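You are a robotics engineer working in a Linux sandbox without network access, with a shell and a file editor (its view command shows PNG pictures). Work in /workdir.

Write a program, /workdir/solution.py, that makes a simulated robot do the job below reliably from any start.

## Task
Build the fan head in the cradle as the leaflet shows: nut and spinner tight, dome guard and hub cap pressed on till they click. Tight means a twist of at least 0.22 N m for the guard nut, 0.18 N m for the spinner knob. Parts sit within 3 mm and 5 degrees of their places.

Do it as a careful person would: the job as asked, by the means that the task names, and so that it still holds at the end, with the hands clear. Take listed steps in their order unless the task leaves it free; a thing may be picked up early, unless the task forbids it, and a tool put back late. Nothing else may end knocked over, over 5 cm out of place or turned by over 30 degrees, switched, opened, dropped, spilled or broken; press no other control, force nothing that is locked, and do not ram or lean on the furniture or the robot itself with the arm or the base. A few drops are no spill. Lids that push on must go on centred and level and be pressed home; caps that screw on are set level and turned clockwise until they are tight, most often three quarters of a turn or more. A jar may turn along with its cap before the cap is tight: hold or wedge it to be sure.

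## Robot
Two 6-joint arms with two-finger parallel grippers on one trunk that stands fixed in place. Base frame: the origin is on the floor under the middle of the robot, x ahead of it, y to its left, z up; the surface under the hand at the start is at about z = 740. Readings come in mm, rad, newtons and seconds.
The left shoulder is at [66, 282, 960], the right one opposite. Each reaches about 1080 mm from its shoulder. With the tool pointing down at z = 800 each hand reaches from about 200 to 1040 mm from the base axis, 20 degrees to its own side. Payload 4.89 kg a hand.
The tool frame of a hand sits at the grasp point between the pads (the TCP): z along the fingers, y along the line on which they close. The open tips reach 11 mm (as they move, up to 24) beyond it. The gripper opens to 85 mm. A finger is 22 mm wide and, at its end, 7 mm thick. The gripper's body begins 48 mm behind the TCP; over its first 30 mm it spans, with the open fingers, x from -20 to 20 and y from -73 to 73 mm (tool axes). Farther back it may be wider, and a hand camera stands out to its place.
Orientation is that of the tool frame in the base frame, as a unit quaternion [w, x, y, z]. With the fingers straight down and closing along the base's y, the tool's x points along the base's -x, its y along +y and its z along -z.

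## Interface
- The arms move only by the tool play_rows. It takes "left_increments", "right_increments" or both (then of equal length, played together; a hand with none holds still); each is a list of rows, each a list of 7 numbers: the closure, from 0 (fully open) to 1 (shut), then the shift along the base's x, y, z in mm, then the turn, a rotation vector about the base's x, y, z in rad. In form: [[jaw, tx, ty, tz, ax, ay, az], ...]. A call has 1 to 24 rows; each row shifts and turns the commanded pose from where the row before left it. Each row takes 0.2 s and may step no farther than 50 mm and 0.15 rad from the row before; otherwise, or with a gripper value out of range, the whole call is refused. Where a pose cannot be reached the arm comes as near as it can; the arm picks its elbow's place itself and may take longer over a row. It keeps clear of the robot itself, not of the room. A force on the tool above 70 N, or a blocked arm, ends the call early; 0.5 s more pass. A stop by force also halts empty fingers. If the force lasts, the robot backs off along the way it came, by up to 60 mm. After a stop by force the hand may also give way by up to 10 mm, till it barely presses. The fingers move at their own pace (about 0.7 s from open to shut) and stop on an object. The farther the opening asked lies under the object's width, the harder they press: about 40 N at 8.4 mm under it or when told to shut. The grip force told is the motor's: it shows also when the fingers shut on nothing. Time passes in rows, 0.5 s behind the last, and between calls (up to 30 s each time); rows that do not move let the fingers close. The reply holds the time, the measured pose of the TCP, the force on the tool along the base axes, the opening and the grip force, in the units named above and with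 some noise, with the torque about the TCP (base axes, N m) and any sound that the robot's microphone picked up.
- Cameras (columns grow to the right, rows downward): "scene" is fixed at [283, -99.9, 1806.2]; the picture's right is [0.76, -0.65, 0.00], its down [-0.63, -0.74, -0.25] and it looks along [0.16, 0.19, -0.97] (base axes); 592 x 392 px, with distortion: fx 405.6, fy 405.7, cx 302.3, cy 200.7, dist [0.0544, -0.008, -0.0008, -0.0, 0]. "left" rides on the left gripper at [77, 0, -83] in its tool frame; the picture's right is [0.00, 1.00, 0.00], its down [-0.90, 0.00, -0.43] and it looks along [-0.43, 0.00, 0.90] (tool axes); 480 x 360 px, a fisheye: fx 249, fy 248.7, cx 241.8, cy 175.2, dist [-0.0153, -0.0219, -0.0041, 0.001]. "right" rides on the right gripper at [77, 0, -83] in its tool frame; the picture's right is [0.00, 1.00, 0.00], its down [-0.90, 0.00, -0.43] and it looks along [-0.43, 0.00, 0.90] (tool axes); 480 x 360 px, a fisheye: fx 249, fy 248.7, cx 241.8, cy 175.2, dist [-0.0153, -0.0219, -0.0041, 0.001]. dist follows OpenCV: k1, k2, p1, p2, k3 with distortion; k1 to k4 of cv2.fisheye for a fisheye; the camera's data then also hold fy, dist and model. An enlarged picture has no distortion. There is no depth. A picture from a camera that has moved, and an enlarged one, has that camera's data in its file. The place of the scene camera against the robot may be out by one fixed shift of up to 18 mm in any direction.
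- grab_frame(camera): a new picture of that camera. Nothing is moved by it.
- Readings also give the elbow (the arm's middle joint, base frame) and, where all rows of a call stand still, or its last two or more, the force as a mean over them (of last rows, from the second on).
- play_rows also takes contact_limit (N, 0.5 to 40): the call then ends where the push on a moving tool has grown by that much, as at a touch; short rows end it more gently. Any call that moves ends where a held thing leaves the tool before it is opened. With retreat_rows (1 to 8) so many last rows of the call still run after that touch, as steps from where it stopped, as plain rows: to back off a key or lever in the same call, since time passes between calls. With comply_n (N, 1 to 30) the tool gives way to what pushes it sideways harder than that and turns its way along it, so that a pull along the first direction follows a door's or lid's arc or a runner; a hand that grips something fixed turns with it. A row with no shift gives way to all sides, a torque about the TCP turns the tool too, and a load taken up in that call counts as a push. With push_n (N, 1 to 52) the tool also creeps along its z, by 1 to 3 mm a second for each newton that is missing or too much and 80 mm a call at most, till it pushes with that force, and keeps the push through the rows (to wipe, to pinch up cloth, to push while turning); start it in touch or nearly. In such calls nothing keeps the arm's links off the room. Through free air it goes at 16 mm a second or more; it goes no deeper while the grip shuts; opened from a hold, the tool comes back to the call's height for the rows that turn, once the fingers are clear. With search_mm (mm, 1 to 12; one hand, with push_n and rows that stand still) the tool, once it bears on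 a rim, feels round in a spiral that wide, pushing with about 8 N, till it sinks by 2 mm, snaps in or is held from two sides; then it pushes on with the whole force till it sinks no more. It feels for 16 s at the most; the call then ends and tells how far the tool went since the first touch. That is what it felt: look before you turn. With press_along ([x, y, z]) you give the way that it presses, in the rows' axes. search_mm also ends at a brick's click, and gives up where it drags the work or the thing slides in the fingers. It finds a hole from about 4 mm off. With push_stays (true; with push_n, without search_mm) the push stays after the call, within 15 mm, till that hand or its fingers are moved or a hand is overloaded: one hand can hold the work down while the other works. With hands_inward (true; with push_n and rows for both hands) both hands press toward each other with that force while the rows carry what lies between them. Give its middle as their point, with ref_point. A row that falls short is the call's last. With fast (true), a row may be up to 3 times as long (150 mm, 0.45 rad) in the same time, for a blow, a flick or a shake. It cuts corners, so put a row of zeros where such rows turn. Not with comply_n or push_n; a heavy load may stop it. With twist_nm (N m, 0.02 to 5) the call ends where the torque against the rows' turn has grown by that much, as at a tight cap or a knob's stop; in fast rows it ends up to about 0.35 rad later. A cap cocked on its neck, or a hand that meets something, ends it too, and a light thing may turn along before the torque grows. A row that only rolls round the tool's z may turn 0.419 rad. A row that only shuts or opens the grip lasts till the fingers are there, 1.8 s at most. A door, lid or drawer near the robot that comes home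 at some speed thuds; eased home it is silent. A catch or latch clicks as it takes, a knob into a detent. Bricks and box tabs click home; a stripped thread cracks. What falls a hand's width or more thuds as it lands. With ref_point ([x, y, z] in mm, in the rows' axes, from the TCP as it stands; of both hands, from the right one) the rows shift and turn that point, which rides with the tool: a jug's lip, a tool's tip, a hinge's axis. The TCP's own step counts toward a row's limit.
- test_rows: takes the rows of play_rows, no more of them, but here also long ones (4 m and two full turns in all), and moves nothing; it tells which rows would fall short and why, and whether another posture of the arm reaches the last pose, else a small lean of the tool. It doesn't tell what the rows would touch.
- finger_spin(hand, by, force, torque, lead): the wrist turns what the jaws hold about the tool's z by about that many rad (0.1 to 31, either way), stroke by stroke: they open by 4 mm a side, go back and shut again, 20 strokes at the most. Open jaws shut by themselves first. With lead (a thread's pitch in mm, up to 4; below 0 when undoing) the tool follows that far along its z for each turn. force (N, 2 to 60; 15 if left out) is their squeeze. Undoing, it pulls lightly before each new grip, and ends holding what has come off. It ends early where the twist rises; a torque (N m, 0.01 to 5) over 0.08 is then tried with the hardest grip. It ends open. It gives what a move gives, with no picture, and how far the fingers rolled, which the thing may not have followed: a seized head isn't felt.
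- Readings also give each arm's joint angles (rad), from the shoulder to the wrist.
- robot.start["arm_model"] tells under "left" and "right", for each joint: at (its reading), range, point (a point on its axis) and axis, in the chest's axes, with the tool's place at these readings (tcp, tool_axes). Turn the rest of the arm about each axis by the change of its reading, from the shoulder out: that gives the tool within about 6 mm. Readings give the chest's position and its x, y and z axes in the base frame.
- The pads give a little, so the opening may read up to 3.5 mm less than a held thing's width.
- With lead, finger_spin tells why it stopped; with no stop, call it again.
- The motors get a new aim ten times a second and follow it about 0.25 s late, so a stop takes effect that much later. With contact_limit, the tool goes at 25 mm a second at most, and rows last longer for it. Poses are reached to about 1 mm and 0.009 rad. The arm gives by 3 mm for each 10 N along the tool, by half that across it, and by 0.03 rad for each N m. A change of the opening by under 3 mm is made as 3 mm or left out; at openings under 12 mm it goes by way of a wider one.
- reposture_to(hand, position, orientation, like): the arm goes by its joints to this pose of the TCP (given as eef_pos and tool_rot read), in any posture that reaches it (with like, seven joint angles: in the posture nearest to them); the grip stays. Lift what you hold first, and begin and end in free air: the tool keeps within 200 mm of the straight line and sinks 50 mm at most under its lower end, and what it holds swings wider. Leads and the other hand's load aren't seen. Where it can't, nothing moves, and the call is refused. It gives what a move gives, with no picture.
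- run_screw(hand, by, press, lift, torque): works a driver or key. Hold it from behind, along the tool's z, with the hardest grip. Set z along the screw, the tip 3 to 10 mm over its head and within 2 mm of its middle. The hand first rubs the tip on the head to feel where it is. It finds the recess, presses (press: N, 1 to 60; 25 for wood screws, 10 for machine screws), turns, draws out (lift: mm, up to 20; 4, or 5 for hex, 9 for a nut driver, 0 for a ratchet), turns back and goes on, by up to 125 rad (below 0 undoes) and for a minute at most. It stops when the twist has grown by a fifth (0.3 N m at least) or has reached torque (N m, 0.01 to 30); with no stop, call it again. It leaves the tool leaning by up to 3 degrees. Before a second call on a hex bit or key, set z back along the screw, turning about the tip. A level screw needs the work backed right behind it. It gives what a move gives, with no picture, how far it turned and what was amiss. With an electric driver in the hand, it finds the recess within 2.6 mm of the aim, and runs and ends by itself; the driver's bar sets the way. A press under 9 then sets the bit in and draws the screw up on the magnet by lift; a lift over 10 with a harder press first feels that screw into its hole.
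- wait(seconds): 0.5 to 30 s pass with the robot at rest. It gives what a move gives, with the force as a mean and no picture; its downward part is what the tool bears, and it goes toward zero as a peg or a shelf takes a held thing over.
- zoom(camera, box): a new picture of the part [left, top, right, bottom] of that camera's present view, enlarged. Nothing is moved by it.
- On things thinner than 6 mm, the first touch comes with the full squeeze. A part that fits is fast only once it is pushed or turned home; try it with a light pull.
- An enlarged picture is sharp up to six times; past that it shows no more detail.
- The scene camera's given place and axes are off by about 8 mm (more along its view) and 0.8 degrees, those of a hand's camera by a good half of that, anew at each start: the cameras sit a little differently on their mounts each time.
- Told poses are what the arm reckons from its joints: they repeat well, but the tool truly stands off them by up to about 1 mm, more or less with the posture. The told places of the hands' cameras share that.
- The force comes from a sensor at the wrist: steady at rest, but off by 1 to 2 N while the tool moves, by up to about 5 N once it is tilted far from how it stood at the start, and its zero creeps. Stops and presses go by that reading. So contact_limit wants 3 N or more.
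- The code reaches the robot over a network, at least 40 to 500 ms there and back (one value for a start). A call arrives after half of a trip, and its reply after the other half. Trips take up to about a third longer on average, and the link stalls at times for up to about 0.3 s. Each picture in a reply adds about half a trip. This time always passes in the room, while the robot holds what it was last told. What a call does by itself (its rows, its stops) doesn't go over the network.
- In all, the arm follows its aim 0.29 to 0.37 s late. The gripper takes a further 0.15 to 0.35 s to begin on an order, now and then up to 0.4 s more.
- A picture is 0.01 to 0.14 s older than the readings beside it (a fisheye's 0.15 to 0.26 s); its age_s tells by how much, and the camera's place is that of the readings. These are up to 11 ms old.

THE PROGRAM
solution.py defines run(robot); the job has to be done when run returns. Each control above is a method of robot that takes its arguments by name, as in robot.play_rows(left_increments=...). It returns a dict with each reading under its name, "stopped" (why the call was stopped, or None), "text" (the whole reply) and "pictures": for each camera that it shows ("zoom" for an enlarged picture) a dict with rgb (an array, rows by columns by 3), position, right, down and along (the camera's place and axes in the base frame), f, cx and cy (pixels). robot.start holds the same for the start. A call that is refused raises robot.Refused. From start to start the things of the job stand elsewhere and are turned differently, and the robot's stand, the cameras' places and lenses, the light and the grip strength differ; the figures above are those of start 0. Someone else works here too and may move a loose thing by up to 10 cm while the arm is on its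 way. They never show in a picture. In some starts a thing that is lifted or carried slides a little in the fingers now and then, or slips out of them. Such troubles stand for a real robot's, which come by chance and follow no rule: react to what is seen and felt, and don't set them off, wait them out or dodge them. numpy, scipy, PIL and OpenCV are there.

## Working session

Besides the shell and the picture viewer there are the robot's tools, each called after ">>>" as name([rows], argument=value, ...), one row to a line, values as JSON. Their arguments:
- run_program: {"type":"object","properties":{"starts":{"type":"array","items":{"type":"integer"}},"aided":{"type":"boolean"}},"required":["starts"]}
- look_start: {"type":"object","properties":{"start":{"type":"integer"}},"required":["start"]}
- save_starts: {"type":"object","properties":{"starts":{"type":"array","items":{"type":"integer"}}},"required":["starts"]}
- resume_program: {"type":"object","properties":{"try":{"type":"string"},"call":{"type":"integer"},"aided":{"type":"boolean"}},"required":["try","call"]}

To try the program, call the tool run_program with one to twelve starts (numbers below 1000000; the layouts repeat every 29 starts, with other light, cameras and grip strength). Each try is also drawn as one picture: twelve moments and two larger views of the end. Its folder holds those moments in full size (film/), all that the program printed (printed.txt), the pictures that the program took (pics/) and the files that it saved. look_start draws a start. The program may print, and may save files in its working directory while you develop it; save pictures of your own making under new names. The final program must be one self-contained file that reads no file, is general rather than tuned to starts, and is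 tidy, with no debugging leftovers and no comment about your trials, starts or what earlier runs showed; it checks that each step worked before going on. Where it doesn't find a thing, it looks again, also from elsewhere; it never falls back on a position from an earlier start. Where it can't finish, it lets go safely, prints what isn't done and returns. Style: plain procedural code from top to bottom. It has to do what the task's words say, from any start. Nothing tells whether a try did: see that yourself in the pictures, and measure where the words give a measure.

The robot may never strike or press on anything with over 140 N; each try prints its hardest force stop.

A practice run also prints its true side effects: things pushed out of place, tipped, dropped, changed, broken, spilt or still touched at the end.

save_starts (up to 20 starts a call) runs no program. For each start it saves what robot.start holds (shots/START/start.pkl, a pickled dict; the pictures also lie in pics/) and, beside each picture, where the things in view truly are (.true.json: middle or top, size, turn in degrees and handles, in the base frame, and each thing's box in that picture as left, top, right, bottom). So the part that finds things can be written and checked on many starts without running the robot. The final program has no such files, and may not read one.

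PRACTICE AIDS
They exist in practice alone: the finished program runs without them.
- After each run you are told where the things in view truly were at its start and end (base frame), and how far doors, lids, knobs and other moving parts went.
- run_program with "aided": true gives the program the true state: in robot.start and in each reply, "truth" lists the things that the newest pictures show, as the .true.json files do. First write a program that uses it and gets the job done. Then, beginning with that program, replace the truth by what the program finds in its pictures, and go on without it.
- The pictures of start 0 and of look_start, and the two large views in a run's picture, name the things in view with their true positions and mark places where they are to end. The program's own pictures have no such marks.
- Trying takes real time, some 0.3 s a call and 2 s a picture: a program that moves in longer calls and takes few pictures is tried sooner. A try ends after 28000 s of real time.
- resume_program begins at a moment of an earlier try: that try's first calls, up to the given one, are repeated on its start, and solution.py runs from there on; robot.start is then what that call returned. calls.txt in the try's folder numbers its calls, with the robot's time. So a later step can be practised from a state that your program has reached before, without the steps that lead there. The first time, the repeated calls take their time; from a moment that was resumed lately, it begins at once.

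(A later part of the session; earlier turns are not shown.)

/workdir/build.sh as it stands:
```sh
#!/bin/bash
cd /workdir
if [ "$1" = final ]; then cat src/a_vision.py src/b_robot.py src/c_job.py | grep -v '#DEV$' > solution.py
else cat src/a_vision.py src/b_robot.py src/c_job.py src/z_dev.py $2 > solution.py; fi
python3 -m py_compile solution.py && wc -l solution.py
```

```bash
cd /workdir && sed -n 331,800p src/c_job.py
```

```text
    """A roomy place for a part on the stretch of table where the parts stood at first."""
    centre, radius = places['cradle'][0], PARTS[name]['radius']
    hull = cv2.convexHull(np.float32([place[:2] + r * np.array([np.cos(a), np.sin(a)]) for place, r in stood for a in np.arange(0, 6.28, 0.4)]))
    spots = centre + grid(400, 10)
    spots = spots[(apart(spots, centre) > max(170, 100 + radius)) & (spots[:, 0] > 320)]
    room = np.min([apart(spots, place) - r for place, r in taken(name)], axis=0) - radius
    inside = np.array([cv2.pointPolygonTest(hull, (float(x), float(y)), True) for x, y, _ in spots]) - radius
    merit = 10 * np.minimum(room, 35) + 20 * np.minimum(inside, 5) - apart(spots, near)
    spots = spots[np.argsort(-merit)[:200]]
    return next((spot for spot in spots if roomy(name, spot)), spots[0])


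def leaning(turn):
    """Whether a part with this turn in the tool's frame is held aslant."""
    return turn[2, 2] > -0.99


def set_down(hand, name, offset, turn, spot):
    """Stands a held part on the table."""
    yaw = aim[hand][5] if leaning(turn) else choose_grasp(hand, name, spot, np.eye(3))[5]
    if carry(hand, name, offset, turn, spot + 20 * UP, yaw):
        lower(hand, pose_for(name, offset, turn, spot - 7 * UP, yaw), 1.5)
        if not reading['stopped']:
            raise RuntimeError(f'the {name} could not be set down')
        places[name] = on_table(held_at(hand, offset)), about_z(yaw_of(orientation(measured(hand)) @ turn))
    watch(None, None)  #DEV
    grip(hand, PARTS[name]['opening'])
    rise(hand, TABLE + 200)


def make_room():
    """Moves aside the parts that no hand could reach once the guards overhang the cradle."""
    for name in list(PARTS)[2:]:
        for _ in range(3):
            if roomy(name, places[name][0]):
                break
            spot = free_spot(name, places[name][0])
            note('moving', name, 'from', places[name][0], 'to', spot)  #DEV
            hand, offset, turn = pick(name)
            set_down(hand, name, offset, turn, spot)


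# ---------------------------------------------------------------- building

def seat(hand, name, offset, turn):
    """Lowers a held part onto the fan head till it rests where it should, trying round the axis
    if it catches. Tells whether it rests there."""
    rests = PARTS[name]['rests']
    top = max([32] + [PARTS[other]['home'] + PARTS[other]['height'] for other in done])
    hops = [(0, 0)] * 2 + [r * np.array([np.cos(a), np.sin(a)]) for r, n in ((1.3, 5), (2.8, 8)) for a in np.arange(n) * 2 * np.pi / n]
    for k, hop in enumerate(hops):
        target = axis[hand] + [*hop, 0]
        if k % 5 < 2:
            offset, turn = in_hand(hand, name, offset, turn)
        move(hand, pose_for(name, offset, turn, target + (top + 7) * UP, 0.0))
        lower(hand, pose_for(name, offset, turn, target + (rests - 3) * UP, 0.0), 1.3)
        for _ in range(3):
            if name != 'bowl guard' and holding(hand, name) and rests + 1.5 < held_at(hand, offset)[2] - TABLE < top - 0.5:
                note('seat push from', held_at(hand, offset) - axis[hand])  #DEV
                push(hand, 12, comply_n=2)
        if not still_held(hand, name, offset):
            return False
        foot = held_at(hand, offset)[2] - TABLE
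        note('seat', name, hop, 'foot', round(foot, 1), 'of', rests, 'at', held_at(hand, offset) - axis[hand], 'F', reading[hand + '_ft_force'])  #DEV
        if foot < rests + 2.5:
            return True
        move(hand, aim[hand] + [0, 0, top + 14 - foot, 0, 0, 0], step=10)
    return False


def tighten(hand, name):
    """Screws a part down till the twist is reached."""
    part, (pitch, twist) = PARTS[name], THREADS[name]
    for _ in range(6):
        move(hand, upright(*axis[hand][:2], TABLE + part['home'] + 5 + finger_reach(part['width'])))
        call('finger_spin', hand=hand, by=5 * np.pi, force=15, torque=twist, lead=pitch)
        aim[hand], jaw[hand] = measured(hand), closure(width(hand))
        note('spin', reading['text'][reading['text'].find('fingers rolled'):].replace('\n', '; '), aim[hand])  #DEV
        if 'torque asked for' in reading['text']:
            return True
    return False


def press(hand, name):
    """Presses a part with the finger tips on its top till it has clicked."""
    top = TABLE + PARTS[name]['rests'] + SNAPS[name] + finger_reach(18)
    rise(hand, top + 14)
    grip(hand, 18)
    move(hand, upright(*axis[hand][:2], top + 8))
    lower(hand, upright(*axis[hand][:2], top - 4), 1.0)
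    for force in (20, 32, 44, 52):
        push(hand, force)
        note('press', force, reading.get('heard'), aim[hand], reading[hand + '_ft_force'])  #DEV
        if 'snap' in ''.join(sounds):
            return True
    return False


def inspect(hand, name):
    """Checks in a picture, if need be from several sides, that a part sits level and home on the axis."""
    part, place = PARTS[name], axis[hand] + PARTS[name]['home'] * UP
    height = TABLE + 45 + max(PARTS[other]['home'] + PARTS[other]['height'] for other in done + [name])
    rise(hand, height)
    grip(hand, 85)
    for heading in (0, 0.9, -0.9):
        move(hand, upright(*axis[hand][:2], height, heading))
        pic = look(hand, place + min(part['height'], 50) / 2 * UP, part['radius'] + 20)
        yaw = candidates(pic, name, place + grid(2, 2), 1)[0][2]
        seen, turn, share, _ = refine([pic], name, place, about_z(yaw), [1, 1, 3, 0.03, 0.03, 0.05 * LOOKS[name][1]])
        note('inspect', name, seen - place, np.degrees(turn[:2, 2]), share)  #DEV
        if share > 0.45 and apart(seen, place) < 2.5 and abs(seen - place)[2] < 2.8 and np.hypot(*turn[:2, 2]) < 0.07:
            return True
    return False


def install(name):
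    """Puts a part on the fan head and makes it fast. One that slips or catches is taken anew from the table."""
    part = PARTS[name]
    top = max([32] + [PARTS[other]['home'] + PARTS[other]['height'] for other in done])
    for _ in range(6):
        hand, offset, turn = pick(name)
        origin = held_at(hand, offset)
        sounds.clear()
        if not leaning(turn) and carry(hand, name, offset, turn, axis[hand] + (top + 20) * UP, 0.0) and seat(hand, name, offset, turn):
            break
        if holding(hand, name):
            set_down(hand, name, offset, turn, free_spot(name, origin))
    else:
        raise RuntimeError(f'the {name} would not go on')
    watch(None, None)  #DEV
    grip(hand, part['width'] + 12)
    if name in THREADS and not tighten(hand, name):
        raise RuntimeError(f'the {name} did not get tight')
    if name in SNAPS and not press(hand, name):
        raise RuntimeError(f'the {name} did not click')
    if not inspect(hand, name):
        raise RuntimeError(f'the {name} is not seen in its place')
    done.append(name)


def let_go(hand):
    """Opens a hand that is shut on something, after lowering it till that stands."""
    if jaw[hand] == 1:
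        aim[hand] = measured(hand)
        if width(hand) > 1.2:
            lower(hand, np.array([*aim[hand][:2], TABLE + 20, *aim[hand][3:]]))
        grip(hand, width(hand) + 15)


def run(the_robot):
    global robot
    robot = the_robot
    reading.update(robot.start)
    for hand in PARK:
        aim[hand], jaw[hand], mount[hand] = measured(hand), 0.0, np.zeros(6)
    try:
        place = find_cradle()
        for hand in ('left', 'right'):
            calibrate(hand, place)
        survey(list(PARTS))
        stood.extend(taken(None))
        make_room()
        for name in PARTS:
            install(name)
    except (RuntimeError, robot.Refused) as trouble:
        print(f'Stopped: {trouble}. Not done: ' + ', '.join(name for name in PARTS if name not in done))
        note('STOPPED', trouble)  #DEV
    for hand in PARK:
        let_go(hand)
        rise(hand, PARK[hand][2])
```

```bash
cd /workdir && ./build.sh && cat dev/tools.py && cat dev/lg.sh && ls runs | tail -30 && nproc && free -g
```

```text
956 solution.py
import sys, glob, pickle, os
import numpy as np, cv2
np.set_printoptions(precision=2, suppress=True, linewidth=200)
exec(open('/workdir/src/a_vision.py').read())
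exec(open('/workdir/src/b_robot.py').read())
exec(open('/workdir/src/c_job.py').read())
def note(*w): print(*w)
NAMES={'motor': 'fan motor', 'impeller': 'fan impeller'}
def load(path, mount=None):
    d=pickle.load(open(path,'rb'))
    pic=dict(prepare(d, d['mount'] if mount is None else mount), tool=d['tool'])
    pic['d']=d; pic['path']=path
    return pic
def files(run, pat='*'):
    return sorted(glob.glob(f'/workdir/runs/{run}/p[0-9]*_{pat}*.pkl'))
def truth_of(pic, name):
    t=pic['d']['truth'].get(NAMES.get(name,name))
    if t is None: return None
    return np.array([*t['centre'][:2], t['foot_top_z'][0]]), np.radians(t['yaw']), t['tilt']
def canvas(pic, k=2, gain=None):
    im=np.asarray(pic['d']['rgb'],np.float32)
    im=np.clip(im*(gain or 220/np.percentile(im,99.5)),0,255).astype(np.uint8)
    return cv2.resize(im,None,fx=k,fy=k,interpolation=cv2.INTER_CUBIC)
def dots(im, px, col, k=2, r=1):
    for p in px:
        if np.isfinite(p).all() and abs(p).max()<5000:
            cv2.circle(im,(int(((p[0]+.5)*k-.5)*16),int(((p[1]+.5)*k-.5)*16)),int(r*16),col,-1,cv2.LINE_AA,4)
def draw(im,pic,name,place,turn,k=2,window=1.5,edges=True):
    pts=place+showing(pic,LOOKS[name][2],place,turn)@turn.T
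    v=in_view(pic,pts)
    dots(im,project(pic,pts[v]),(0,255,0),k,1.3); dots(im,project(pic,pts[~v]),(0,120,255),k,1)
    if edges: dots(im,trace(pic,name,place,turn,window)[1],(255,0,0),k,1)
    return im
def save(ims,name,cols=2):
    h=max(i.shape[0] for i in ims); w=max(i.shape[1] for i in ims)
    rows=(len(ims)+cols-1)//cols
    out=np.zeros((rows*h,cols*w,3),np.uint8)
    for n,i in enumerate(ims): out[n//cols*h:n//cols*h+i.shape[0], n%cols*w:n%cols*w+i.shape[1]]=i
    cv2.imwrite(f'/workdir/dev/{name}.png',out[...,::-1])
#!/bin/bash
# short log: lg.sh run_dir [pattern to drop]
sed 's/np.float[0-9]*//g' /workdir/runs/$1/log.txt | awk '/ sight /{s=$0; getline t; if (t !~ /TRUE/) print t; next} {print}' | grep -v "identify\|${2:-zzzz}" | sed 's/  */ /g' | cut -c1-170
026_start3
026_start4
026_start5
026_start6
026_start7
026_start8
027_start4
028_start5
029_start1
029_start10
029_start11
029_start12
029_start13
029_start14
029_start15
029_start16
029_start2
029_start4
029_start5
029_start9
030_start13
030_start15
030_start17
030_start19
030_start23
030_start24
030_start25
030_start26
030_start27
030_start28
2
               total        used        free      shared  buff/cache   available
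Mem:               3           0           3           0           0           3
Swap:              0           0           0
```

>>> run_program(starts=[28,4,18,20,21,22], aided=true)

```text
start 28: the program ran to its end; ended at 1001 s after 331 calls; force stops 0; side effects: none; picture: runs/031_start28/film.png
truly, at the start (base frame, mm): fan motor middle [275.0, 75.0, 797.0], turned -110.0 degrees; bowl guard middle [508.0, 182.0, 759.0], turned 21.0 degrees; fan impeller middle [264.0, -162.0, 754.0], turned -98.0 degrees; guard nut middle [297.0, 257.0, 746.0], turned -6.0 degrees; spinner knob middle [321.0, -40.0, 748.0], turned -140.0 degrees; dome guard middle [490.0, -183.0, 769.0], turned -82.0 degrees; hub cap middle [302.0, -330.0, 746.0], turned 73.0 degrees; leaflet middle [755.0, -61.0, 873.0], turned -86.0 degrees
truly, at the end (base frame, mm): fan motor middle [440.0, -30.0, 805.0], turned -88.0 degrees; bowl guard middle [440.0, -30.0, 822.0], turned 23.0 degrees; fan impeller middle [440.0, -30.0, 836.0], turned -96.0 degrees; guard nut middle [440.0, -30.0, 812.0], turned -17.0 degrees; spinner knob middle [440.0, -30.0, 858.0], turned -173.0 degrees; dome guard middle [440.0, -30.0, 862.0], turned -52.0 degrees; hub cap middle [440.0, -30.0, 890.0], turned 74.0 degrees; green plug middle [380.0, 471.0, 747.0], turned -90.0 degrees; blue plug middle [435.0, 471.0, 747.0], turned -90.0 degrees; red plug middle [325.0, 459.0, 747.0], turned -90.0 degrees; yellow plug middle [270.0, 459.0, 747.0], turned -90.0 degrees; leaflet middle [755.0, -61.0, 873.0], turned -86.0 degrees

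start 4: the program ran to its end; ended at 838 s after 308 calls; force stops 0; side effects: none; picture: runs/031_start4/film.png
truly, at the start (base frame, mm): fan motor middle [269.0, 282.0, 797.0], turned -101.0 degrees; bowl guard middle [467.0, 223.0, 759.0], turned -17.0 degrees; fan impeller middle [287.0, 6.0, 754.0], turned -81.0 degrees; guard nut middle [356.0, 397.0, 746.0], turned 43.0 degrees; spinner knob middle [547.0, 76.0, 748.0], turned 139.0 degrees; dome guard middle [531.0, -133.0, 769.0], turned -90.0 degrees; hub cap middle [411.0, -3.0, 746.0], turned -18.0 degrees; leaflet middle [770.0, 77.0, 873.0], turned -91.0 degrees; blue plug middle [435.0, 571.0, 747.0], turned -90.0 degrees; green plug middle [380.0, 571.0, 747.0], turned -90.0 degrees; red plug middle [325.0, 559.0, 747.0], turned -90.0 degrees; yellow plug middle [270.0, 559.0, 747.0], turned -90.0 degrees
truly, at the end (base frame, mm): fan motor middle [440.0, 70.0, 805.0], turned -88.0 degrees; bowl guard middle [440.0, 70.0, 822.0], turned -22.0 degrees; fan impeller middle [440.0, 70.0, 836.0], turned -77.0 degrees; guard nut middle [440.0, 70.0, 812.0], turned 27.0 degrees; spinner knob middle [440.0, 70.0, 858.0], turned 124.0 degrees; dome guard middle [440.0, 70.0, 862.0], turned -85.0 degrees; hub cap middle [440.0, 70.0, 892.0], turned -77.0 degrees; leaflet middle [770.0, 77.0, 873.0], turned -91.0 degrees

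start 18: the program ran to its end; ended at 815 s after 293 calls; force stops 0; side effects: none; picture: runs/031_start18/film.png
truly, at the start (base frame, mm): fan motor middle [325.0, 260.0, 797.0], turned 8.0 degrees; bowl guard middle [462.0, 257.0, 759.0], turned 5.0 degrees; fan impeller middle [283.0, -149.0, 754.0], turned 89.0 degrees; guard nut middle [420.0, 115.0, 746.0], turned 51.0 degrees; spinner knob middle [336.0, 61.0, 748.0], turned -74.0 degrees; dome guard middle [471.0, -139.0, 769.0], turned -2.0 degrees; hub cap middle [294.0, -263.0, 746.0], turned 117.0 degrees; leaflet middle [733.0, 50.0, 873.0], turned -89.0 degrees
truly, at the end (base frame, mm): fan motor middle [440.0, 20.0, 805.0], turned 2.0 degrees; bowl guard middle [440.0, 20.0, 822.0], turned 7.0 degrees; fan impeller middle [440.0, 20.0, 836.0], turned 90.0 degrees; guard nut middle [440.0, 20.0, 812.0], turned 146.0 degrees; spinner knob middle [440.0, 20.0, 858.0], turned -97.0 degrees; dome guard middle [440.0, 20.0, 862.0], turned 28.0 degrees; hub cap middle [440.0, 20.0, 890.0], turned 117.0 degrees; green plug middle [380.0, 521.0, 747.0], turned -90.0 degrees; blue plug middle [435.0, 521.0, 747.0], turned -90.0 degrees; red plug middle [325.0, 509.0, 747.0], turned -90.0 degrees; yellow plug middle [270.0, 509.0, 747.0], turned -90.0 degrees; leaflet middle [733.0, 50.0, 873.0], turned -89.0 degrees

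start 20: the program ran to its end; ended at 822 s after 270 calls; force stops 0; side effects: none; picture: runs/031_start20/film.png
truly, at the start (base frame, mm): fan motor middle [408.0, 216.0, 797.0], turned -6.0 degrees; bowl guard middle [609.0, 301.0, 759.0], turned -2.0 degrees; fan impeller middle [414.0, 58.0, 754.0], turned -156.0 degrees; guard nut middle [406.0, 378.0, 746.0], turned 78.0 degrees; spinner knob middle [599.0, 8.0, 748.0], turned 122.0 degrees; dome guard middle [562.0, -135.0, 769.0], turned -93.0 degrees; hub cap middle [385.0, -187.0, 746.0], turned 128.0 degrees; leaflet middle [868.0, 109.0, 873.0], turned -93.0 degrees; blue plug middle [535.0, 571.0, 747.0], turned -90.0 degrees
truly, at the end (base frame, mm): fan motor middle [540.0, 70.0, 805.0], turned 2.0 degrees; bowl guard middle [540.0, 70.0, 822.0], turned 1.0 degrees; fan impeller middle [540.0, 70.0, 836.0], turned -156.0 degrees; guard nut middle [540.0, 70.0, 812.0], turned 63.0 degrees; spinner knob middle [540.0, 70.0, 858.0], turned 156.0 degrees; dome guard middle [540.0, 70.0, 862.0], turned -93.0 degrees; hub cap middle [540.0, 70.0, 890.0], turned 128.0 degrees; red plug middle [425.0, 559.0, 747.0], turned -90.0 degrees; yellow plug middle [370.0, 559.0, 747.0], turned -90.0 degrees; green plug middle [480.0, 571.0, 747.0], turned -90.0 degrees; blue plug middle [535.0, 571.0, 747.0], turned -90.0 degrees; leaflet middle [868.0, 109.0, 873.0], turned -93.0 degrees

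start 21: the program ran to its end; ended at 1105 s after 657 calls; force stops 0; side effects: none; picture: runs/031_start21/film.png
truly, at the start (base frame, mm): fan motor middle [580.0, 51.0, 797.0], turned 62.0 degrees; bowl guard middle [539.0, 353.0, 759.0], turned -3.0 degrees; fan impeller middle [355.0, 146.0, 754.0], turned 72.0 degrees; guard nut middle [323.0, 290.0, 746.0], turned 16.0 degrees; spinner knob middle [538.0, 185.0, 748.0], turned -76.0 degrees; dome guard middle [523.0, -99.0, 769.0], turned -94.0 degrees; hub cap middle [355.0, -209.0, 746.0], turned 78.0 degrees; leaflet middle [814.0, 74.0, 873.0], turned -89.0 degrees; blue plug middle [485.0, 571.0, 747.0], turned -90.0 degrees; green plug middle [430.0, 571.0, 747.0], turned -90.0 degrees; red plug middle [375.0, 559.0, 747.0], turned -90.0 degrees
truly, at the end (base frame, mm): 
Stopped: the spinner knob would not go on. Not done: spinner knob, dome guard, hub cap

start 22: the program ran to its end; ended at 252 s after 156 calls; force stops 0; side effects: none; picture: runs/031_start22/film.png
truly, at the start (base frame, mm): fan motor middle [579.0, 153.0, 797.0], turned 179.0 degrees; bowl guard middle [515.0, 284.0, 759.0], turned 2.0 degrees; fan impeller middle [425.0, 60.0, 754.0], turned -43.0 degrees; guard nut middle [389.0, 257.0, 746.0], turned 6.0 degrees; spinner knob middle [417.0, -278.0, 748.0], turned 168.0 degrees; dome guard middle [615.0, -155.0, 769.0], turned -96.0 degrees; hub cap middle [431.0, -216.0, 746.0], turned -10.0 degrees; leaflet middle [836.0, 35.0, 873.0], turned -86.0 degrees; blue plug middle [535.0, 521.0, 747.0], turned -90.0 degrees; green plug middle [480.0, 521.0, 747.0], turned -90.0 degrees; red plug middle [425.0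, 509.0, 747.0], turned -90.0 degrees; yellow plug middle [370.0, 509.0, 747.0], turned -90.0 degrees
truly, at the end (base frame, mm): fan motor middle [554.0, 104.0, 801.0], turned -180.0 degrees; bowl guard middle [515.0, 284.0, 759.0], turned 2.0 degrees; fan impeller middle [425.0, 60.0, 754.0], turned -43.0 degrees; guard nut middle [389.0, 257.0, 746.0], turned 6.0 degrees; spinner knob middle [417.0, -278.0, 748.0], turned 168.0 degrees; dome guard middle [615.0, -155.0, 769.0], turned -96.0 degrees; hub cap middle [431.0, -216.0, 746.0], turned -10.0 degrees; leaflet middle [836.0, 35.0, 873.0], turned -86.0 degrees
Stopped: the motor could not be picked up. Not done: motor, bowl guard, guard nut, impeller, spinner knob, dome guard, hub cap
```

```bash
cd /workdir && dev/lg.sh 031_start4 "calibrated\|shares" | tail -32; echo ======; dev/lg.sh 031_start22 "shares" | head -70
```

```text
[ 552.9] HELD spinner knob [ -0.2 0.17 15.5 0. 144. ] tool [ 401.8 -103.2 908.5 0. -0. 0. ] w 25.2
[ 555.0] in hand spinner knob was [-0.1 -0.2 26.5] now [ 0.21 -0.28 22.66] tilt [-1.24 -0.18] yaw -0.01 at [440.49 69.01 885.64]
 TRUE ([441.0, 70.0], [884.0, 901.0], 'tilt', 0, 'yaw', 144.0)
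[ 559.8] seat spinner knob (0, 0) foot 116.8 of 116 at [ 0.03 -0.32 116.85] F [-1.4, -0.4, 0.2]
[ 627.1] MOVED spinner knob [440. 70. 864. 0.] -> [440. 70. 861. 0.] [853.0, 870.0]
[ 627.1] spin fingers rolled: 15.708; strokes: 7 [440.6 69.9 877.1 0.01 0. -0. ]
[ 691.1] spin fingers rolled: 15.708; strokes: 7 [440.9 70.3 877.9 -0.02 0.02 -0.01]
[ 729.9] spin fingers rolled: 6.493; strokes: 5; stopped: the twist at the wrist rose to the torque asked for [441.1 69.7 877.9 0.01 -0.01 0.61]
[ 734.8] inspect spinner knob [-0.16 -0.13 -0.07] [ 0.16 -0.03] 1.0
 TRUE ([440.0, 70.0], [850.0, 866.0], 'tilt', 0, 'yaw', 124.0)
[ 740.0] grasp dome guard [ 531.42 -133.54 803.96 0. -0. 0. ]
[ 756.5] HELD dome guard [ -0.4 0.96 36.2 0. -89.77] tool [ 530.6 -134.1 950.2 0. -0. -0. ] w 43.9
[ 758.8] in hand dome guard was [-0.68 -0.15 64.5 ] now [-0.82 -0.76 64.51] tilt [-0.26 -0.11] yaw 0.46 at [439.99 69.33 885.58]
 TRUE ([439.0, 70.0], [886.0, 943.0], 'tilt', 0, 'yaw', -89.0)
[ 765.8] HELD dome guard [ 0.39 0.46 35.41 0. -85.11] tool [440.6 70.4 906.4 0. 0.01 0. ] w 43.6
[ 768.1] seat dome guard (0, 0) foot 94.2 of 94 at [ 0.26 -0.09 94.18] F [-1.0, -0.6, 1.3]
[ 778.5] press 20 None [440.8 69.9 909.2 -0. -0. 0. ] [-4.0, -2.2, 19.9]
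[ 780.8] ! play_rows ['heard: snap']
[ 780.8] press 32 snap [440.6 69.7 908.3 -0.01 -0. 0. ] [-5.8, -4.2, 32.1]
[ 781.7] ! play_rows ['stopped in row 3 (right hand): the held thing left the tool; the commanded pose is now the measured one']
[ 786.1] inspect dome guard [-0.08 -0.09 -0.15] [-0.14 -0.18] 0.91
 TRUE ([440.0, 70.0], [833.0, 891.0], 'tilt', 0, 'yaw', -85.0)
[ 796.5] grasp hub cap [325.83 206.68 764.92 0. -0. 0. ]
[ 812.4] HELD hub cap [ -0.1 -0.2 19.2 0. -77. ] tool [325.9 206.2 936.2 0. -0. 0. ] w 35.2
[ 814.5] in hand hub cap was [ 0.18 0.38 25.1 ] now [ 0.11 0.15 25.48] tilt [ 0.46 -0.16] yaw 0.0 at [439.09 69.75 910.42]
 TRUE ([440.0, 70.0], [911.0, 924.0], 'tilt', 0, 'yaw', -77.0)
[ 819.6] seat hub cap (0, 0) foot 144.5 of 145 at [ 0.05 -0.22 144.52] F [0.6, -0.3, 0.8]
[ 827.6] ! play_rows ['heard: snap']
[ 829.9] press 20 None [439.3 70.5 921.4 -0. -0. 0. ] [-3.3, 0.5, 21.9]
[ 835.4] inspect hub cap [ 0.18 -0.25 0.12] [0.09 0.03] 0.92
 TRUE ([440.0, 70.0], [885.0, 898.0], 'tilt', 0, 'yaw', -77.0)
[ 837.5] END ['motor', 'bowl guard', 'guard nut', 'impeller', 'spinner knob', 'dome guard', 'hub cap'] 11.41
======
[ 38.4] calibrated left [539.69 19.33 740. ] -0.04 0.96 [-3.22 -0.82 -9.2 0.44 2.67 -2.32]
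[ 68.8] calibrated right [540.36 20.29 740. ] 0.09 0.96 [ -1.36 1.3 -11.71 -1.76 -12.68 -5.19]
[ 109.7] grasp motor [578.87 152.03 822.09 0. -0. 0. ]
[ 131.2] HELD fan motor [ -0.65 -0.25 25.4 0. 178.77] tool [578.5 152.2 874.4 0. 0.01 0. ] w 19.6
[ 132.9] ! play_rows ['stopped in row 6 (left hand): the held thing left the tool; the commanded pose is now the measured one']
[ 132.9] HELD fan motor [-18.46 96.62 73.18 20. 178.51] tool [538.5 19.5 874.7 0.01 0.01 0.03] w 0.0
[ 132.9] SLIPPED motor [538.75 19.54 792.3 ]
[ 134.7] MOVED fan motor [554. 117. 802. 20.] -> [554. 104. 801. 10.] [740.0, 861.0]
[ 149.9] grasp motor [555.45 102.79 822.09 0. -0. 0. ]
[ 164.8] grasp motor [555.43 102.44 822.09 0. -0. 0. ]
[ 179.7] grasp motor [555.28 102.33 822.09 0. -0. 0. ]
[ 194.6] grasp motor [555.28 102.53 822.09 0. -0. 0. ]
[ 209.5] grasp motor [555.38 102.49 822.09 0. -0. 0. ]
[ 224.4] grasp motor [555.27 102.37 822.09 0. -0. 0. ]
[ 239.2] grasp motor [555.07 102.69 822.09 0. -0. 0. ]
[ 249.5] STOPPED the motor could not be picked up
[ 251.8] END [] 10.58
```

```bash
cd /workdir && dev/lg.sh 031_start21 "shares\|seat push" | head -110
```

```text
[ 34.5] calibrated left [489.49 69.16 740. ] 0.08 0.99 [ 0.38 -1.4 0.33 -0.29 -1.67 8.86]
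[ 62.0] calibrated right [489.42 69.46 740. ] -0.11 0.97 [ 1.54 2.98 9.18 -0.79 3.17 6.22]
[ 88.4] moving spinner knob from [538.1 184. 740. ] to [569.42 219.46 740. ]
[ 99.4] grasp spinner knob [538.05 184.4 765.78 0. -0. 0. ]
[ 116.1] HELD spinner knob [ -1.2 0.11 17.4 0. -75.66] tool [536.8 185. 895.4 -0.01 0. -0.01] w 25.6
[ 119.6] ! play_rows ['heard: thud', 'stopped in row 4 (left hand): the held thing left the tool; the commanded pose is now the measured one']
[ 119.6] HELD spinner knob [ 40.53 3.92 38.76 179. -107.12] tool [569.7 219.3 786.9 -0.01 0. -0.7 ] w 0.0
[ 119.6] SLIPPED spinner knob [569.7 219.02 760.6 ]
[ 128.1] grasp motor [580.32 49.9 822.09 0. -0. 0. ]
[ 147.1] HELD fan motor [-0.55 0.4 25.4 0. 61.66] tool [579.5 49.6 874.4 -0. 0. 0.01] w 19.6
[ 149.0] in hand motor was [-0.31 0.27 82.5 ] now [-0.16 -0.26 82.2 ] tilt [0.02 0.08] yaw 89.85 at [489.02 68.49 791.6 ]
 TRUE ([490.0, 69.0], [791.0, 906.0], 'tilt', 0, 'yaw', 90.0)
[ 157.0] seat motor (0, 0) foot 8.2 of 8 at [ 0.13 -0.17 8.2 ] F [0.1, 0.0, -2.1]
[ 163.8] inspect motor [-0.17 -0.04 0.79] [ 0.16 -0.28] 0.92
 TRUE ([490.0, 70.0], [748.0, 862.0], 'tilt', 0, 'yaw', 90.0)
[ 169.6] grasp bowl guard [538.68 273.91 795.13 0. -0. 0. ]
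[ 185.0] HELD bowl guard [-0.47 78.7 35.4 0. -3. ] tool [537.6 273.3 937.4 0. 0. 0. ] w 3.6
[ 187.6] in hand bowl guard was [ 0.61 78.88 55.3 ] now [ 0.87 77.81 55.47] tilt [-0.15 -0.02] yaw -0.0 at [489.82 68.3 881.87]
 TRUE ([491.0, 69.0], [882.0, 921.0], 'tilt', 0, 'yaw', -3.0)
[ 202.3] seat bowl guard (0, 0) foot 61.6 of 63 at [ 0.13 -0.15 61.63] F [-0.4, 0.5, 0.1]
[ 208.5] inspect bowl guard [0.28 0.44 0.36] [-0.21 0.17] 0.81
 TRUE ([491.0, 70.0], [803.0, 842.0], 'tilt', 0, 'yaw', -3.0)
[ 214.1] grasp guard nut [323.02 289.29 764.43 0. -0. 0. ]
[ 230.0] HELD guard nut [-0.44 0.4 18.2 0. 16. ] tool [321.6 289.6 906.2 0. 0. 0. ] w 38.8
[ 232.4] in hand guard nut was [ 0.17 0. 24.4 ] now [-0.42 -0.2 24.6 ] tilt [-0.33 -0.19] yaw -0.0 at [489.92 68.45 881.4 ]
 TRUE ([490.0, 69.0], [882.0, 895.0], 'tilt', 0, 'yaw', 16.0)
[ 244.4] seat guard nut (0, 0) foot 73.4 of 74 at [ 0.38 0.45 73.4 ] F [0.7, 1.0, 0.7]
[ 303.0] MOVED guard nut [490. 70. 820. 0.] -> [490. 70. 817. 0.] [810.0, 823.0]
[ 303.0] spin fingers rolled: 15.708; strokes: 6 [489.3 69.9 830.9 0.02 0.01 -3.14]
[ 365.6] MOVED guard nut [490. 70. 817. 0.] -> [490. 70. 814. 0.] [807.0, 820.0]
[ 365.6] spin fingers rolled: 15.708; strokes: 6 [490.2 69.7 830.8 -0. -0. -3.14]
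[ 410.9] spin fingers rolled: 6.405; strokes: 5; stopped: the twist at the wrist rose to the torque asked for [489.7 70. 833.1 -0.01 -0. -0.41]
[ 415.8] inspect guard nut [ 0.45 0.14 -0.68] [0.06 0.31] 0.84
 TRUE ([490.0, 70.0], [806.0, 819.0], 'tilt', 0, 'yaw', 2.0)
[ 421.0] grasp impeller [354.82 145.55 782.18 0. -0. 0. ]
[ 429.1] MOVED fan impeller [355. 146. 754. 0.] -> [325. 94. 754. 0.] [740.0, 768.0]
[ 445.9] grasp impeller [324.9 92.6 782.18 0. -0. 0. ]
[ 461.5] HELD fan impeller [-1.76 0.25 28.2 0. 76.11] tool [323.3 93.7 924.2 0. 0. -0. ] w 32.8
[ 463.6] in hand impeller was [-0.63 -0.46 42.8 ] now [-0.78 -0.38 42.95] tilt [0.12 0.07] yaw 75.83 at [489.89 68.9 881.65]
 TRUE ([491.0, 70.0], [882.0, 910.0], 'tilt', 0, 'yaw', 76.0)
[ 474.2] seat impeller (0, 0) foot 81.4 of 82 at [-0.2 -0.05 81.45] F [0.6, 0.4, 0.8]
[ 480.1] inspect impeller [-0.08 -0.26 -0.14] [0.26 0.08] 1.0
 TRUE ([490.0, 70.0], [822.0, 850.0], 'tilt', 0, 'yaw', 76.0)
[ 495.5] grasp spinner knob [541.31 246.64 765.78 0. -0. 0. ]
[ 509.7] grasp spinner knob [541.28 246.57 765.78 0. -0. 0. ]
[ 525.6] HELD spinner knob [ 1.77 0.03 18.39 179. -147. ] tool [541.7 246.9 908.4 0. -0. 0. ] w 25.6
[ 527.7] in hand spinner knob was [ 0.38 -0.58 26.5 ] now [ 2.91 -0.2 21.87] tilt [-0.18 0.39] yaw -0.0 at [485.92 69. 887.21]
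 TRUE ([487.0, 70.0], [883.0, 899.0], 'tilt', 179, 'yaw', -147.0)
[ 530.8] seat spinner knob (0, 0) foot 126.4 of 116 at [ 0.03 0.49 126.41] F [0.2, 0.6, 1.5]
[ 532.1] in hand spinner knob was [ 2.91 -0.2 21.87] now [ 3.18 -0.4 21.88] tilt [-0.24 0.35] yaw -0.0 at [489.25 69.74 875.6 ]
 TRUE ([490.0, 70.0], [871.0, 888.0], 'tilt', 179, 'yaw', -147.0)
[ 535.0] seat spinner knob (0, 0) foot 126.5 of 116 at [ -0.14 -0.34 126.49] F [0.4, -0.1, 1.2]
[ 539.4] seat spinner knob [1.3 0. ] foot 126.4 of 116 at [ 1.54 0.02 126.43] F [0.5, 0.8, 1.1]
[ 543.5] seat spinner knob [0.4 1.24] foot 126.5 of 116 at [ 0.46 0.96 126.49] F [0.6, 0.7, 1.1]
[ 547.7] seat spinner knob [-1.05 0.76] foot 126.3 of 116 at [ -1.06 0.82 126.33] F [0.9, 0.6, 1.8]
[ 549.0] in hand spinner knob was [ 3.18 -0.4 21.88] now [ 3. -0.36 21.61] tilt [0.37 0.02] yaw 0.0 at [488.51 69.92 875.8 ]
 TRUE ([490.0, 70.0], [871.0, 888.0], 'tilt', 180, 'yaw', -146.0)
[ 552.2] seat spinner knob [-1.05 -0.76] foot 125.9 of 116 at [ -1.16 -0.5 125.87] F [-0.3, 1.0, 1.0]
[ 553.7] in hand spinner knob was [ 3. -0.36 21.61] now [ 2.97 -0.44 21.26] tilt [-0.29 -0.05] yaw -0.0 at [488.05 68.67 876.12]
 TRUE ([489.0, 69.0], [872.0, 889.0], 'tilt', 179, 'yaw', -145.0)
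[ 556.8] seat spinner knob [ 0.4 -1.24] foot 125.9 of 116 at [ 0.59 -1.43 125.95] F [0.1, 0.7, 0.9]
[ 561.3] seat spinner knob [2.8 0. ] foot 125.9 of 116 at [ 2.86 -0.18 125.92] F [0.0, 0.0, 1.4]
[ 565.6] seat spinner knob [1.98 1.98] foot 126.0 of 116 at [ 2.09 1.87 126.05] F [0.5, 0.3, 1.2]
[ 569.9] seat spinner knob [0. 2.8] foot 126.0 of 116 at [ -0.01 2.87 126.05] F [-0.8, 0.4, 0.9]
[ 571.2] in hand spinner knob was [ 2.97 -0.44 21.26] now [ 3.02 -0.17 21.18] tilt [0.14 0.1 ] yaw -0.0 at [489.34 72.1 875.72]
 TRUE ([490.0, 73.0], [871.0, 888.0], 'tilt', 179, 'yaw', -145.0)
[ 574.5] seat spinner knob [-1.98 1.98] foot 126.1 of 116 at [ -1.44 1.79 126.09] F [0.3, 0.5, 0.6]
[ 575.8] in hand spinner knob was [ 3.02 -0.17 21.18] now [ 3.01 -0.25 21.1 ] tilt [-0.33 0.05] yaw -0.0 at [487.51 70.96 875.58]
 TRUE ([488.0, 71.0], [871.0, 888.0], 'tilt', 179, 'yaw', -145.0)
[ 578.9] seat spinner knob [-2.8 0. ] foot 126.3 of 116 at [ -2.95 0.36 126.31] F [0.2, 0.6, 1.1]
[ 583.1] seat spinner knob [-1.98 -1.98] foot 126.2 of 116 at [ -1.99 -2.13 126.22] F [0.2, 0.9, 1.0]
[ 587.2] seat spinner knob [-0. -2.8] foot 126.3 of 116 at [ 0.56 -2.49 126.28] F [0.1, 0.2, 1.1]
[ 591.4] seat spinner knob [ 1.98 -1.98] foot 126.3 of 116 at [ 0.95 -1.74 126.31] F [0.5, 0.5, 1.2]
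[ 609.1] grasp spinner knob [539.28 248.95 765.78 0. -0. 0. ]
[ 625.8] HELD spinner knob [ 1.46 0.2 18. 179. -144. ] tool [539.5 248.8 908. 0. 0. 0. ] w 25.2
[ 627.9] in hand spinner knob was [ 0.4 0.29 26.4 ] now [ 2.3 -0.27 21.98] tilt [-0.28 0.17] yaw 0.0 at [487.85 68.63 886.92]
 TRUE ([489.0, 69.0], [882.0, 899.0], 'tilt', 179, 'yaw', -144.0)
[ 630.9] seat spinner knob (0, 0) foot 126.7 of 116 at [ 0.16 -0.33 126.72] F [0.9, 0.1, 1.0]
[ 632.2] in hand spinner knob was [ 2.3 -0.27 21.98] now [ 2.53 -0.32 22.08] tilt [-0.33 0.24] yaw 0.0 at [489.22 68.88 875.53]
 TRUE ([491.0, 69.0], [871.0, 888.0], 'tilt', 179, 'yaw', -144.0)
[ 635.0] seat spinner knob (0, 0) foot 126.5 of 116 at [ -0.25 -0.2 126.55] F [0.8, 0.0, 0.6]
[ 639.2] seat spinner knob [1.3 0. ] foot 126.4 of 116 at [ 1.9 -0.02 126.45] F [-0.4, -0.2, 1.3]
[ 643.5] seat spinner knob [0.4 1.24] foot 126.3 of 116 at [ 0.35 1.2 126.35] F [0.6, -0.3, 1.2]
[ 647.7] seat spinner knob [-1.05 0.76] foot 126.5 of 116 at [ -1.05 0.9 126.55] F [0.0, -0.2, 1.5]
[ 649.0] in hand spinner knob was [ 2.53 -0.32 22.08] now [ 2.58 -0.25 22.1 ] tilt [ 0.13 -0.16] yaw 0.0 at [488.3 70.33 875.43]
 TRUE ([490.0, 71.0], [871.0, 888.0], 'tilt', 179, 'yaw', -144.0)
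[ 652.2] seat spinner knob [-1.05 -0.76] foot 126.2 of 116 at [ -0.77 -0.8 126.2 ] F [0.0, 0.4, 1.2]
[ 653.5] in hand spinner knob was [ 2.58 -0.25 22.1 ] now [ 2.53 -0.44 22. ] tilt [-0.33 0.35] yaw 0.0 at [488.63 68.36 876.41]
 TRUE ([490.0, 69.0], [872.0, 889.0], 'tilt', 179, 'yaw', -144.0)
[ 656.5] seat spinner knob [ 0.4 -1.24] foot 126.4 of 116 at [ -0.04 -1.02 126.42] F [0.3, 0.6, 0.8]
[ 660.8] seat spinner knob [2.8 0. ] foot 126.3 of 116 at [ 2.76 0.18 126.32] F [0.1, 0.9, 0.8]
[ 665.1] seat spinner knob [1.98 1.98] foot 126.4 of 116 at [ 2.46 2.18 126.42] F [0.3, 0.1, 1.7]
[ 669.3] seat spinner knob [0. 2.8] foot 126.4 of 116 at [ -0.14 2.98 126.42] F [0.5, 0.0, 1.3]
[ 670.6] in hand spinner knob was [ 2.53 -0.44 22. ] now [ 2.66 -0.39 22.07] tilt [ 0.14 -0.05] yaw 0.0 at [489.42 71.18 875.46]
 TRUE ([491.0, 72.0], [871.0, 888.0], 'tilt', 179, 'yaw', -144.0)
[ 673.5] seat spinner knob [-1.98 1.98] foot 126.5 of 116 at [ -2.05 1.65 126.53] F [0.4, 0.6, 1.1]
[ 674.9] in hand spinner knob was [ 2.66 -0.39 22.07] now [ 2.5 -0.32 21.88] tilt [-0.28 0.46] yaw 0.0 at [487.46 70.88 875.93]
 TRUE ([489.0, 71.0], [871.0, 888.0], 'tilt', 179, 'yaw', -144.0)
[ 678.0] seat spinner knob [-2.8 0. ] foot 126.7 of 116 at [ -3.01 -0.4 126.75] F [0.1, 0.0, 1.0]
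[ 682.0] seat spinner knob [-1.98 -1.98] foot 126.5 of 116 at [ -1.61 -1.7 126.55] F [0.2, 0.1, 1.2]
[ 686.0] seat spinner knob [-0. -2.8] foot 126.5 of 116 at [ -0.34 -2.7 126.53] F [0.0, 0.5, 1.5]
[ 690.2] seat spinner knob [ 1.98 -1.98] foot 126.4 of 116 at [ 2.49 -2.55 126.45] F [0.2, 0.3, 1.3]
[ 695.0] HELD spinner knob [ 1.01 -0.05 15.51 179. -144.46] tool [540.1 248.9 903.5 0.01 0.01 0.01] w 25.2
[ 708.6] grasp spinner knob [540.09 248.73 765.78 0. -0. 0. ]
[ 725.1] HELD spinner knob [ 1.37 -0.13 17.2 179. -144. ] tool [540.4 249.1 908.2 0. 0. 0. ] w 25.2
[ 727.3] in hand spinner knob was [ 0.32 0.02 26.2 ] now [ 2.64 -0.43 21.3 ] tilt [-0.37 0.1 ] yaw -0.0 at [486.72 68.62 886.4 ]
 TRUE ([488.0, 69.0], [882.0, 899.0], 'tilt', 179, 'yaw', -144.0)
[ 730.4] seat spinner knob (0, 0) foot 126.6 of 116 at [ 0.19 0. 126.61] F [0.2, 0.5, 1.9]
[ 731.7] in hand spinner knob was [ 2.64 -0.43 21.3 ] now [ 3.06 -0.34 21.62] tilt [-0.31 0.02] yaw -0.0 at [489.25 69.55 875.69]
 TRUE ([491.0, 70.0], [871.0, 888.0], 'tilt', 179, 'yaw', -144.0)
```

```bash
cd /workdir/runs && for d in 02[4-9]_* 03*; do if grep -q SLIPPED $d/log.txt 2>/dev/null; then echo "== $d"; sed 's/np.float[0-9]*//g' $d/log.txt | grep -B2 -A1 "SLIPPED" | grep "HELD\|SLIPPED\|MOVED" | sed 's/  */ /g' | cut -c1-150; fi; done; grep -h -A1 "inspect hub cap" 0[23]*/log.txt | grep TRUE | cut -c1-70 | awk '{print $4,$5}' | sort | uniq -c
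```

```text
== 029_start16
[ 250.4] HELD bowl guard [ 6.98 -39.34 179.13 0. -142.89] tool [705.7 84.4 937.9 -0.01 -0. -0. ] w 0.0
[ 250.4] SLIPPED bowl guard [705.67 5.63 883.03]
[ 551.0] HELD fan impeller [ 1.15 2.12 168.61 0. 77.23] tool [445.8 -28.8 922.6 0. -0. -0. ] w 0.0
[ 551.0] SLIPPED impeller [446.15 -28.9 880. ]
[ 603.0] HELD fan impeller [ 0.29 2.08 42.7 0. 108.27] tool [520.1 3. 796.7 0. -0. -0.53] w 0.0
[ 603.0] SLIPPED impeller [520. 3.24 754. ]
== 029_start2
[ 201.2] HELD fan motor [-6.86 0.53 80.19 0. 45.23] tool [390.3 337.5 877.2 0. 0. -0. ] w 0.0
[ 201.2] SLIPPED motor [389.97 337.42 794.4 ]
[ 272.9] HELD bowl guard [ 7.31 72.66 173.47 3. -80.11] tool [607.8 238.7 937.6 -0. 0. 0. ] w 0.0
[ 272.9] SLIPPED bowl guard [607.08 317.05 882.06]
[ 274.7] MOVED bowl guard [600. 311. 764. 3.] -> [604. 312. 759. 0.] [740.0, 779.0]
[ 637.2] HELD spinner knob [ 67.31 25.64 160.92 0. -70.89] tool [483.9 88.9 908.6 0. 0. -0. ] w 0.0
[ 637.2] SLIPPED spinner knob [483.76 89.18 882.3 ]
[ 900.2] HELD dome guard [ 3.2 -36.3 125.55 55. -71. ] tool [549.2 24.8 950.4 -0. -0. 0. ] w 0.0
[ 900.2] SLIPPED dome guard [549.17 24.46 886.3 ]
== 029_start4
[ 195.6] HELD fan motor [ 65.82 101.67 80.6 0. -107.16] tool [348.7 182.5 877.4 0. 0. 0.09] w 0.0
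[ 195.6] SLIPPED motor [348.64 182.37 793.8 ]
== 029_start9
[ 468.7] HELD fan impeller [ 5.95 -0.59 163.78 0. 135.23] tool [430.3 139.9 917.8 -0. -0. -0. ] w 0.0
[ 468.7] SLIPPED impeller [430.33 139.92 875.1 ]
== 030_start23
[ 200.8] HELD bowl guard [-29.14 142.82 116.26 15. -85.23] tool [440.9 40.6 937.8 0. 0. 0. ] w 0.0
[ 200.8] SLIPPED bowl guard [440.64 119.54 882.93]
== 031_start21
[ 119.6] HELD spinner knob [ 40.53 3.92 38.76 179. -107.12] tool [569.7 219.3 786.9 -0.01 0. -0.7 ] w 0.0
[ 119.6] SLIPPED spinner knob [569.7 219.02 760.6 ]
== 031_start22
[ 132.9] HELD fan motor [-18.46 96.62 73.18 20. 178.51] tool [538.5 19.5 874.7 0.01 0.01 0.03] w 0.0
[ 132.9] SLIPPED motor [538.75 19.54 792.3 ]
[ 134.7] MOVED fan motor [554. 117. 802. 20.] -> [554. 104. 801. 10.] [740.0, 861.0]
== 031_start4
[ 235.3] HELD bowl guard [ -8.98 61.21 172.62 5. -26.1 ] tool [479.2 145.1 937.6 0. -0. 0.18] w 0.0
[ 235.3] SLIPPED bowl guard [465.31 222.57 882.29]
[ 236.8] MOVED bowl guard [478. 207. 765. 5.] -> [477. 208. 759. 0.] [740.0, 779.0]
     23 [884.0, 896.0],
      1 [885.0, 898.0],
```

```bash
cd /workdir/runs && for d in 029_* 030_* 031_*; do echo $d $(grep -A12 "seat hub cap" $d/log.txt | grep "snap\|press" | sed 's/  */ /g; s/play_rows//' | cut -c1-75 | tr '\n' ' '); done; ls 031_start4 031_start4/film; cat 031_start4/printed.txt | head
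```

```text
029_start1 [ 807.5] ! ['heard: snap'] [ 807.5] press 20 snap [540.7 -29. 919.9 -0. -0. -0.01] [-4.8, -2.9, 21.3]
029_start10 [ 813.7] ! ['heard: snap'] [ 813.7] press 20 snap [541.2 20.2 920.4 -0. -0. 0. ] [-3.3, -2.6, 20.3]
029_start11 [ 927.8] ! ['heard: snap'] [ 927.8] press 20 snap [541.4 70.2 920.4 0. -0. -0. ] [-2.7, -3.0, 20.6]
029_start12 [ 758.0] ! ['heard: snap'] [ 758.0] press 20 snap [490. 119.8 920.4 0. -0. 0. ] [-0.8, 0.1, 19.0]
029_start13
029_start14 [ 872.0] ! ['heard: snap'] [ 872.0] press 20 snap [490.3 70.6 920.6 0. -0. 0. ] [-2.4, -1.3, 19.5]
029_start15
029_start16 [ 953.0] ! ['heard: snap'] [ 953.0] press 20 snap [608.6 -84.4 920.5 0. -0. 0. ] [-3.2, -1.7, 19.4]
029_start2
029_start4
029_start5 [ 878.8] ! ['heard: snap'] [ 878.8] press 20 snap [440.8 171.3 920.9 0. -0. -0.01] [-2.4, -2.6, 20.6]
029_start9 [ 814.4] ! ['heard: snap'] [ 814.4] press 20 snap [590.5 120.6 920.4 0. -0. 0. ] [-1.5, -1.2, 18.9]
030_start13 [ 854.2] ! ['heard: snap'] [ 854.2] press 20 snap [490.6 170.6 920.5 -0. -0.01 0. ] [-2.5, -2.7, 20.6]
030_start15 [ 915.9] ! ['heard: snap'] [ 915.9] press 20 snap [439.1 120.3 920.4 0. -0. 0. ] [-3.5, -4.1, 19.4]
030_start17 [ 929.8] ! ['heard: snap'] [ 929.8] press 20 snap [541. -29.9 920.6 -0. -0. -0. ] [-2.0, 0.2, 19.7]
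030_start19 [ 823.5] ! ['heard: snap'] [ 823.5] press 20 snap [540. 18.7 920.3 0. -0.01 0. ] [-1.1, 1.5, 20.9]
030_start23
030_start24 [ 828.0] ! ['heard: snap'] [ 828.0] press 20 snap [679.3 57.4 920.3 0. -0. 0. ] [-0.5, 0.8, 20.0]
030_start25 [ 926.5] ! ['heard: snap'] [ 926.5] press 20 snap [439.8 20.3 920.5 0. -0. 0.01] [-3.0, -0.1, 18.7]
030_start26 [ 939.0] ! ['heard: snap'] [ 939.0] press 20 snap [489.7 -28.5 920.2 -0. -0. -0. ] [-3.9, -1.1, 19.7]
030_start27 [ 899.8] ! ['heard: snap'] [ 899.8] press 20 snap [439.8 19.5 920.6 0. -0. -0. ] [-3.4, -1.5, 18.9]
030_start28
031_start18 [ 807.6] ! ['heard: snap'] [ 807.6] press 20 snap [440.4 20.4 920.3 0. -0. 0. ] [-3.2, -3.2, 18.8]
031_start20 [ 813.7] ! ['heard: snap'] [ 813.7] press 20 snap [539.4 70.7 920.4 -0.01 -0.01 0.01] [-2.9, -2.4, 19.
031_start21
031_start22
031_start28 [ 989.7] ! ['heard: snap'] [ 989.7] press 20 snap [439.9 -30.8 919.3 -0. -0. -0. ] [-4.9, -2.5, 20.8]
031_start4 [ 827.6] ! ['heard: snap'] [ 829.9] press 20 None [439.3 70.5 921.4 -0. -0. 0. ] [-3.3, 0.5, 21.9]
031_start4:
calls.txt
film
film.png
log.txt
p001_find_cradle_.pkl
p002_calibrate_.pkl
p003_calibrate_.pkl
p004_calibrate_.pkl
p005_calibrate_.pkl
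p006_calibrate_.pkl
p007_calibrate_.pkl
p008_calibrate_.pkl
p009_calibrate_.pkl
p010_calibrate_.pkl
p011_calibrate_.pkl
p012_calibrate_.pkl
p013_calibrate_.pkl
p014_survey_views_.pkl
p015_survey_views_.pkl
p016_survey_views_.pkl
p017_survey_views_.pkl
p018_survey_views_.pkl
p019_survey_views_.pkl
p020_sight_spinner.pkl
p021_sight_spinner.pkl
p022_sight_hub.pkl
p023_sight_hub.pkl
p024_sight_motor.pkl
p025_sight_motor.pkl
p026_in_hand_motor.pkl
p027_inspect_motor.pkl
p028_sight_bowl.pkl
p029_sight_bowl.pkl
p030_sight_bowl.pkl
p031_sight_bowl.pkl
p032_in_hand_bowl.pkl
p033_inspect_bowl.pkl
p034_sight_guard.pkl
p035_sight_guard.pkl
p036_in_hand_guard.pkl
p037_inspect_guard.pkl
p038_sight_impeller.pkl
p039_sight_impeller.pkl
p040_in_hand_impeller.pkl
p041_inspect_impeller.pkl
p042_sight_spinner.pkl
p043_sight_spinner.pkl
p044_in_hand_spinner.pkl
p045_inspect_spinner.pkl
p046_sight_dome.pkl
p047_sight_dome.pkl
p048_in_hand_dome.pkl
p049_inspect_dome.pkl
p050_sight_hub.pkl
p051_sight_hub.pkl
p052_in_hand_hub.pkl
p053_inspect_hub.pkl
pics
printed.txt
solution.py

031_start4/film:
00_0s.png
01_24s.png
02_52s.png
03_78s.png
04_105s.png
05_135s.png
06_185s.png
07_232s.png
08_287s.png
09_483s.png
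10_691s.png
11_838s.png
```

```bash
cd /workdir && tail -22 runs/031_start4/calls.txt | cut -c1-260; cat dev/x_push.py
```

```text
287 804.3 s play_rows
288 804.4 s zoom
289 805.8 s play_rows
290 808.5 s play_rows
291 810.4 s play_rows
292 812.4 s play_rows
293 814.5 s play_rows
294 814.6 s zoom
295 816.0 s play_rows
296 819.6 s play_rows
297 820.9 s play_rows
298 822.1 s play_rows
299 823.6 s play_rows
300 824.9 s play_rows
301 827.6 s play_rows
302 829.9 s play_rows
303 831.1 s play_rows
304 832.4 s play_rows
305 834.1 s play_rows
306 835.4 s play_rows
307 835.5 s zoom
308 837.5 s play_rows


def run(the_robot):
    global robot
    robot = the_robot
    reading.update(robot.start)
    for hand in PARK:
        aim[hand], jaw[hand], mount[hand] = measured(hand), 1.0, np.zeros(6)
    hand = min(PARK, key=lambda h: aim[h][2])
    start = aim[hand].copy()
    def show(what):
        print(what, round(reading['t'], 1), (measured(hand) - start) * [1, 1, 1, 1e3, 1e3, 1e3], reading[hand + '_ft_force'], reading[hand + '_ft_torque'], width(hand), reading['stopped'], reading.get('heard'),
              [l for l in reading['text'].split('\n') if not l.startswith(('t:', 'left_', 'right_', 'chest'))],
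              [(t['centre'], t['tilt'], t['foot_top_z']) for t in reading.get('truth') or [] if t['name'] in ('guard nut', 'fan motor')])
    still = lambda n: {hand + '_increments': [[1.0, 0, 0, 0, 0, 0, 0]] * n}
    call('play_rows', **still(2)); show('start')
    for k in range(3):
        move(hand, start + [0, 0, 8, 0, 0, 0])
        lower(hand, start - [0, 0, 6, 0, 0, 0]); show('touch')
        options = [dict(push_n=12), dict(push_n=12, comply_n=2), dict(push_n=14, search_mm=4)][k]
        call('play_rows', **still(8), **options); show(str(options))
        aim[hand] = measured(hand)
        move(hand, np.array([*aim[hand][:2], start[2] + 8, *aim[hand][3:]]), step=8)
```

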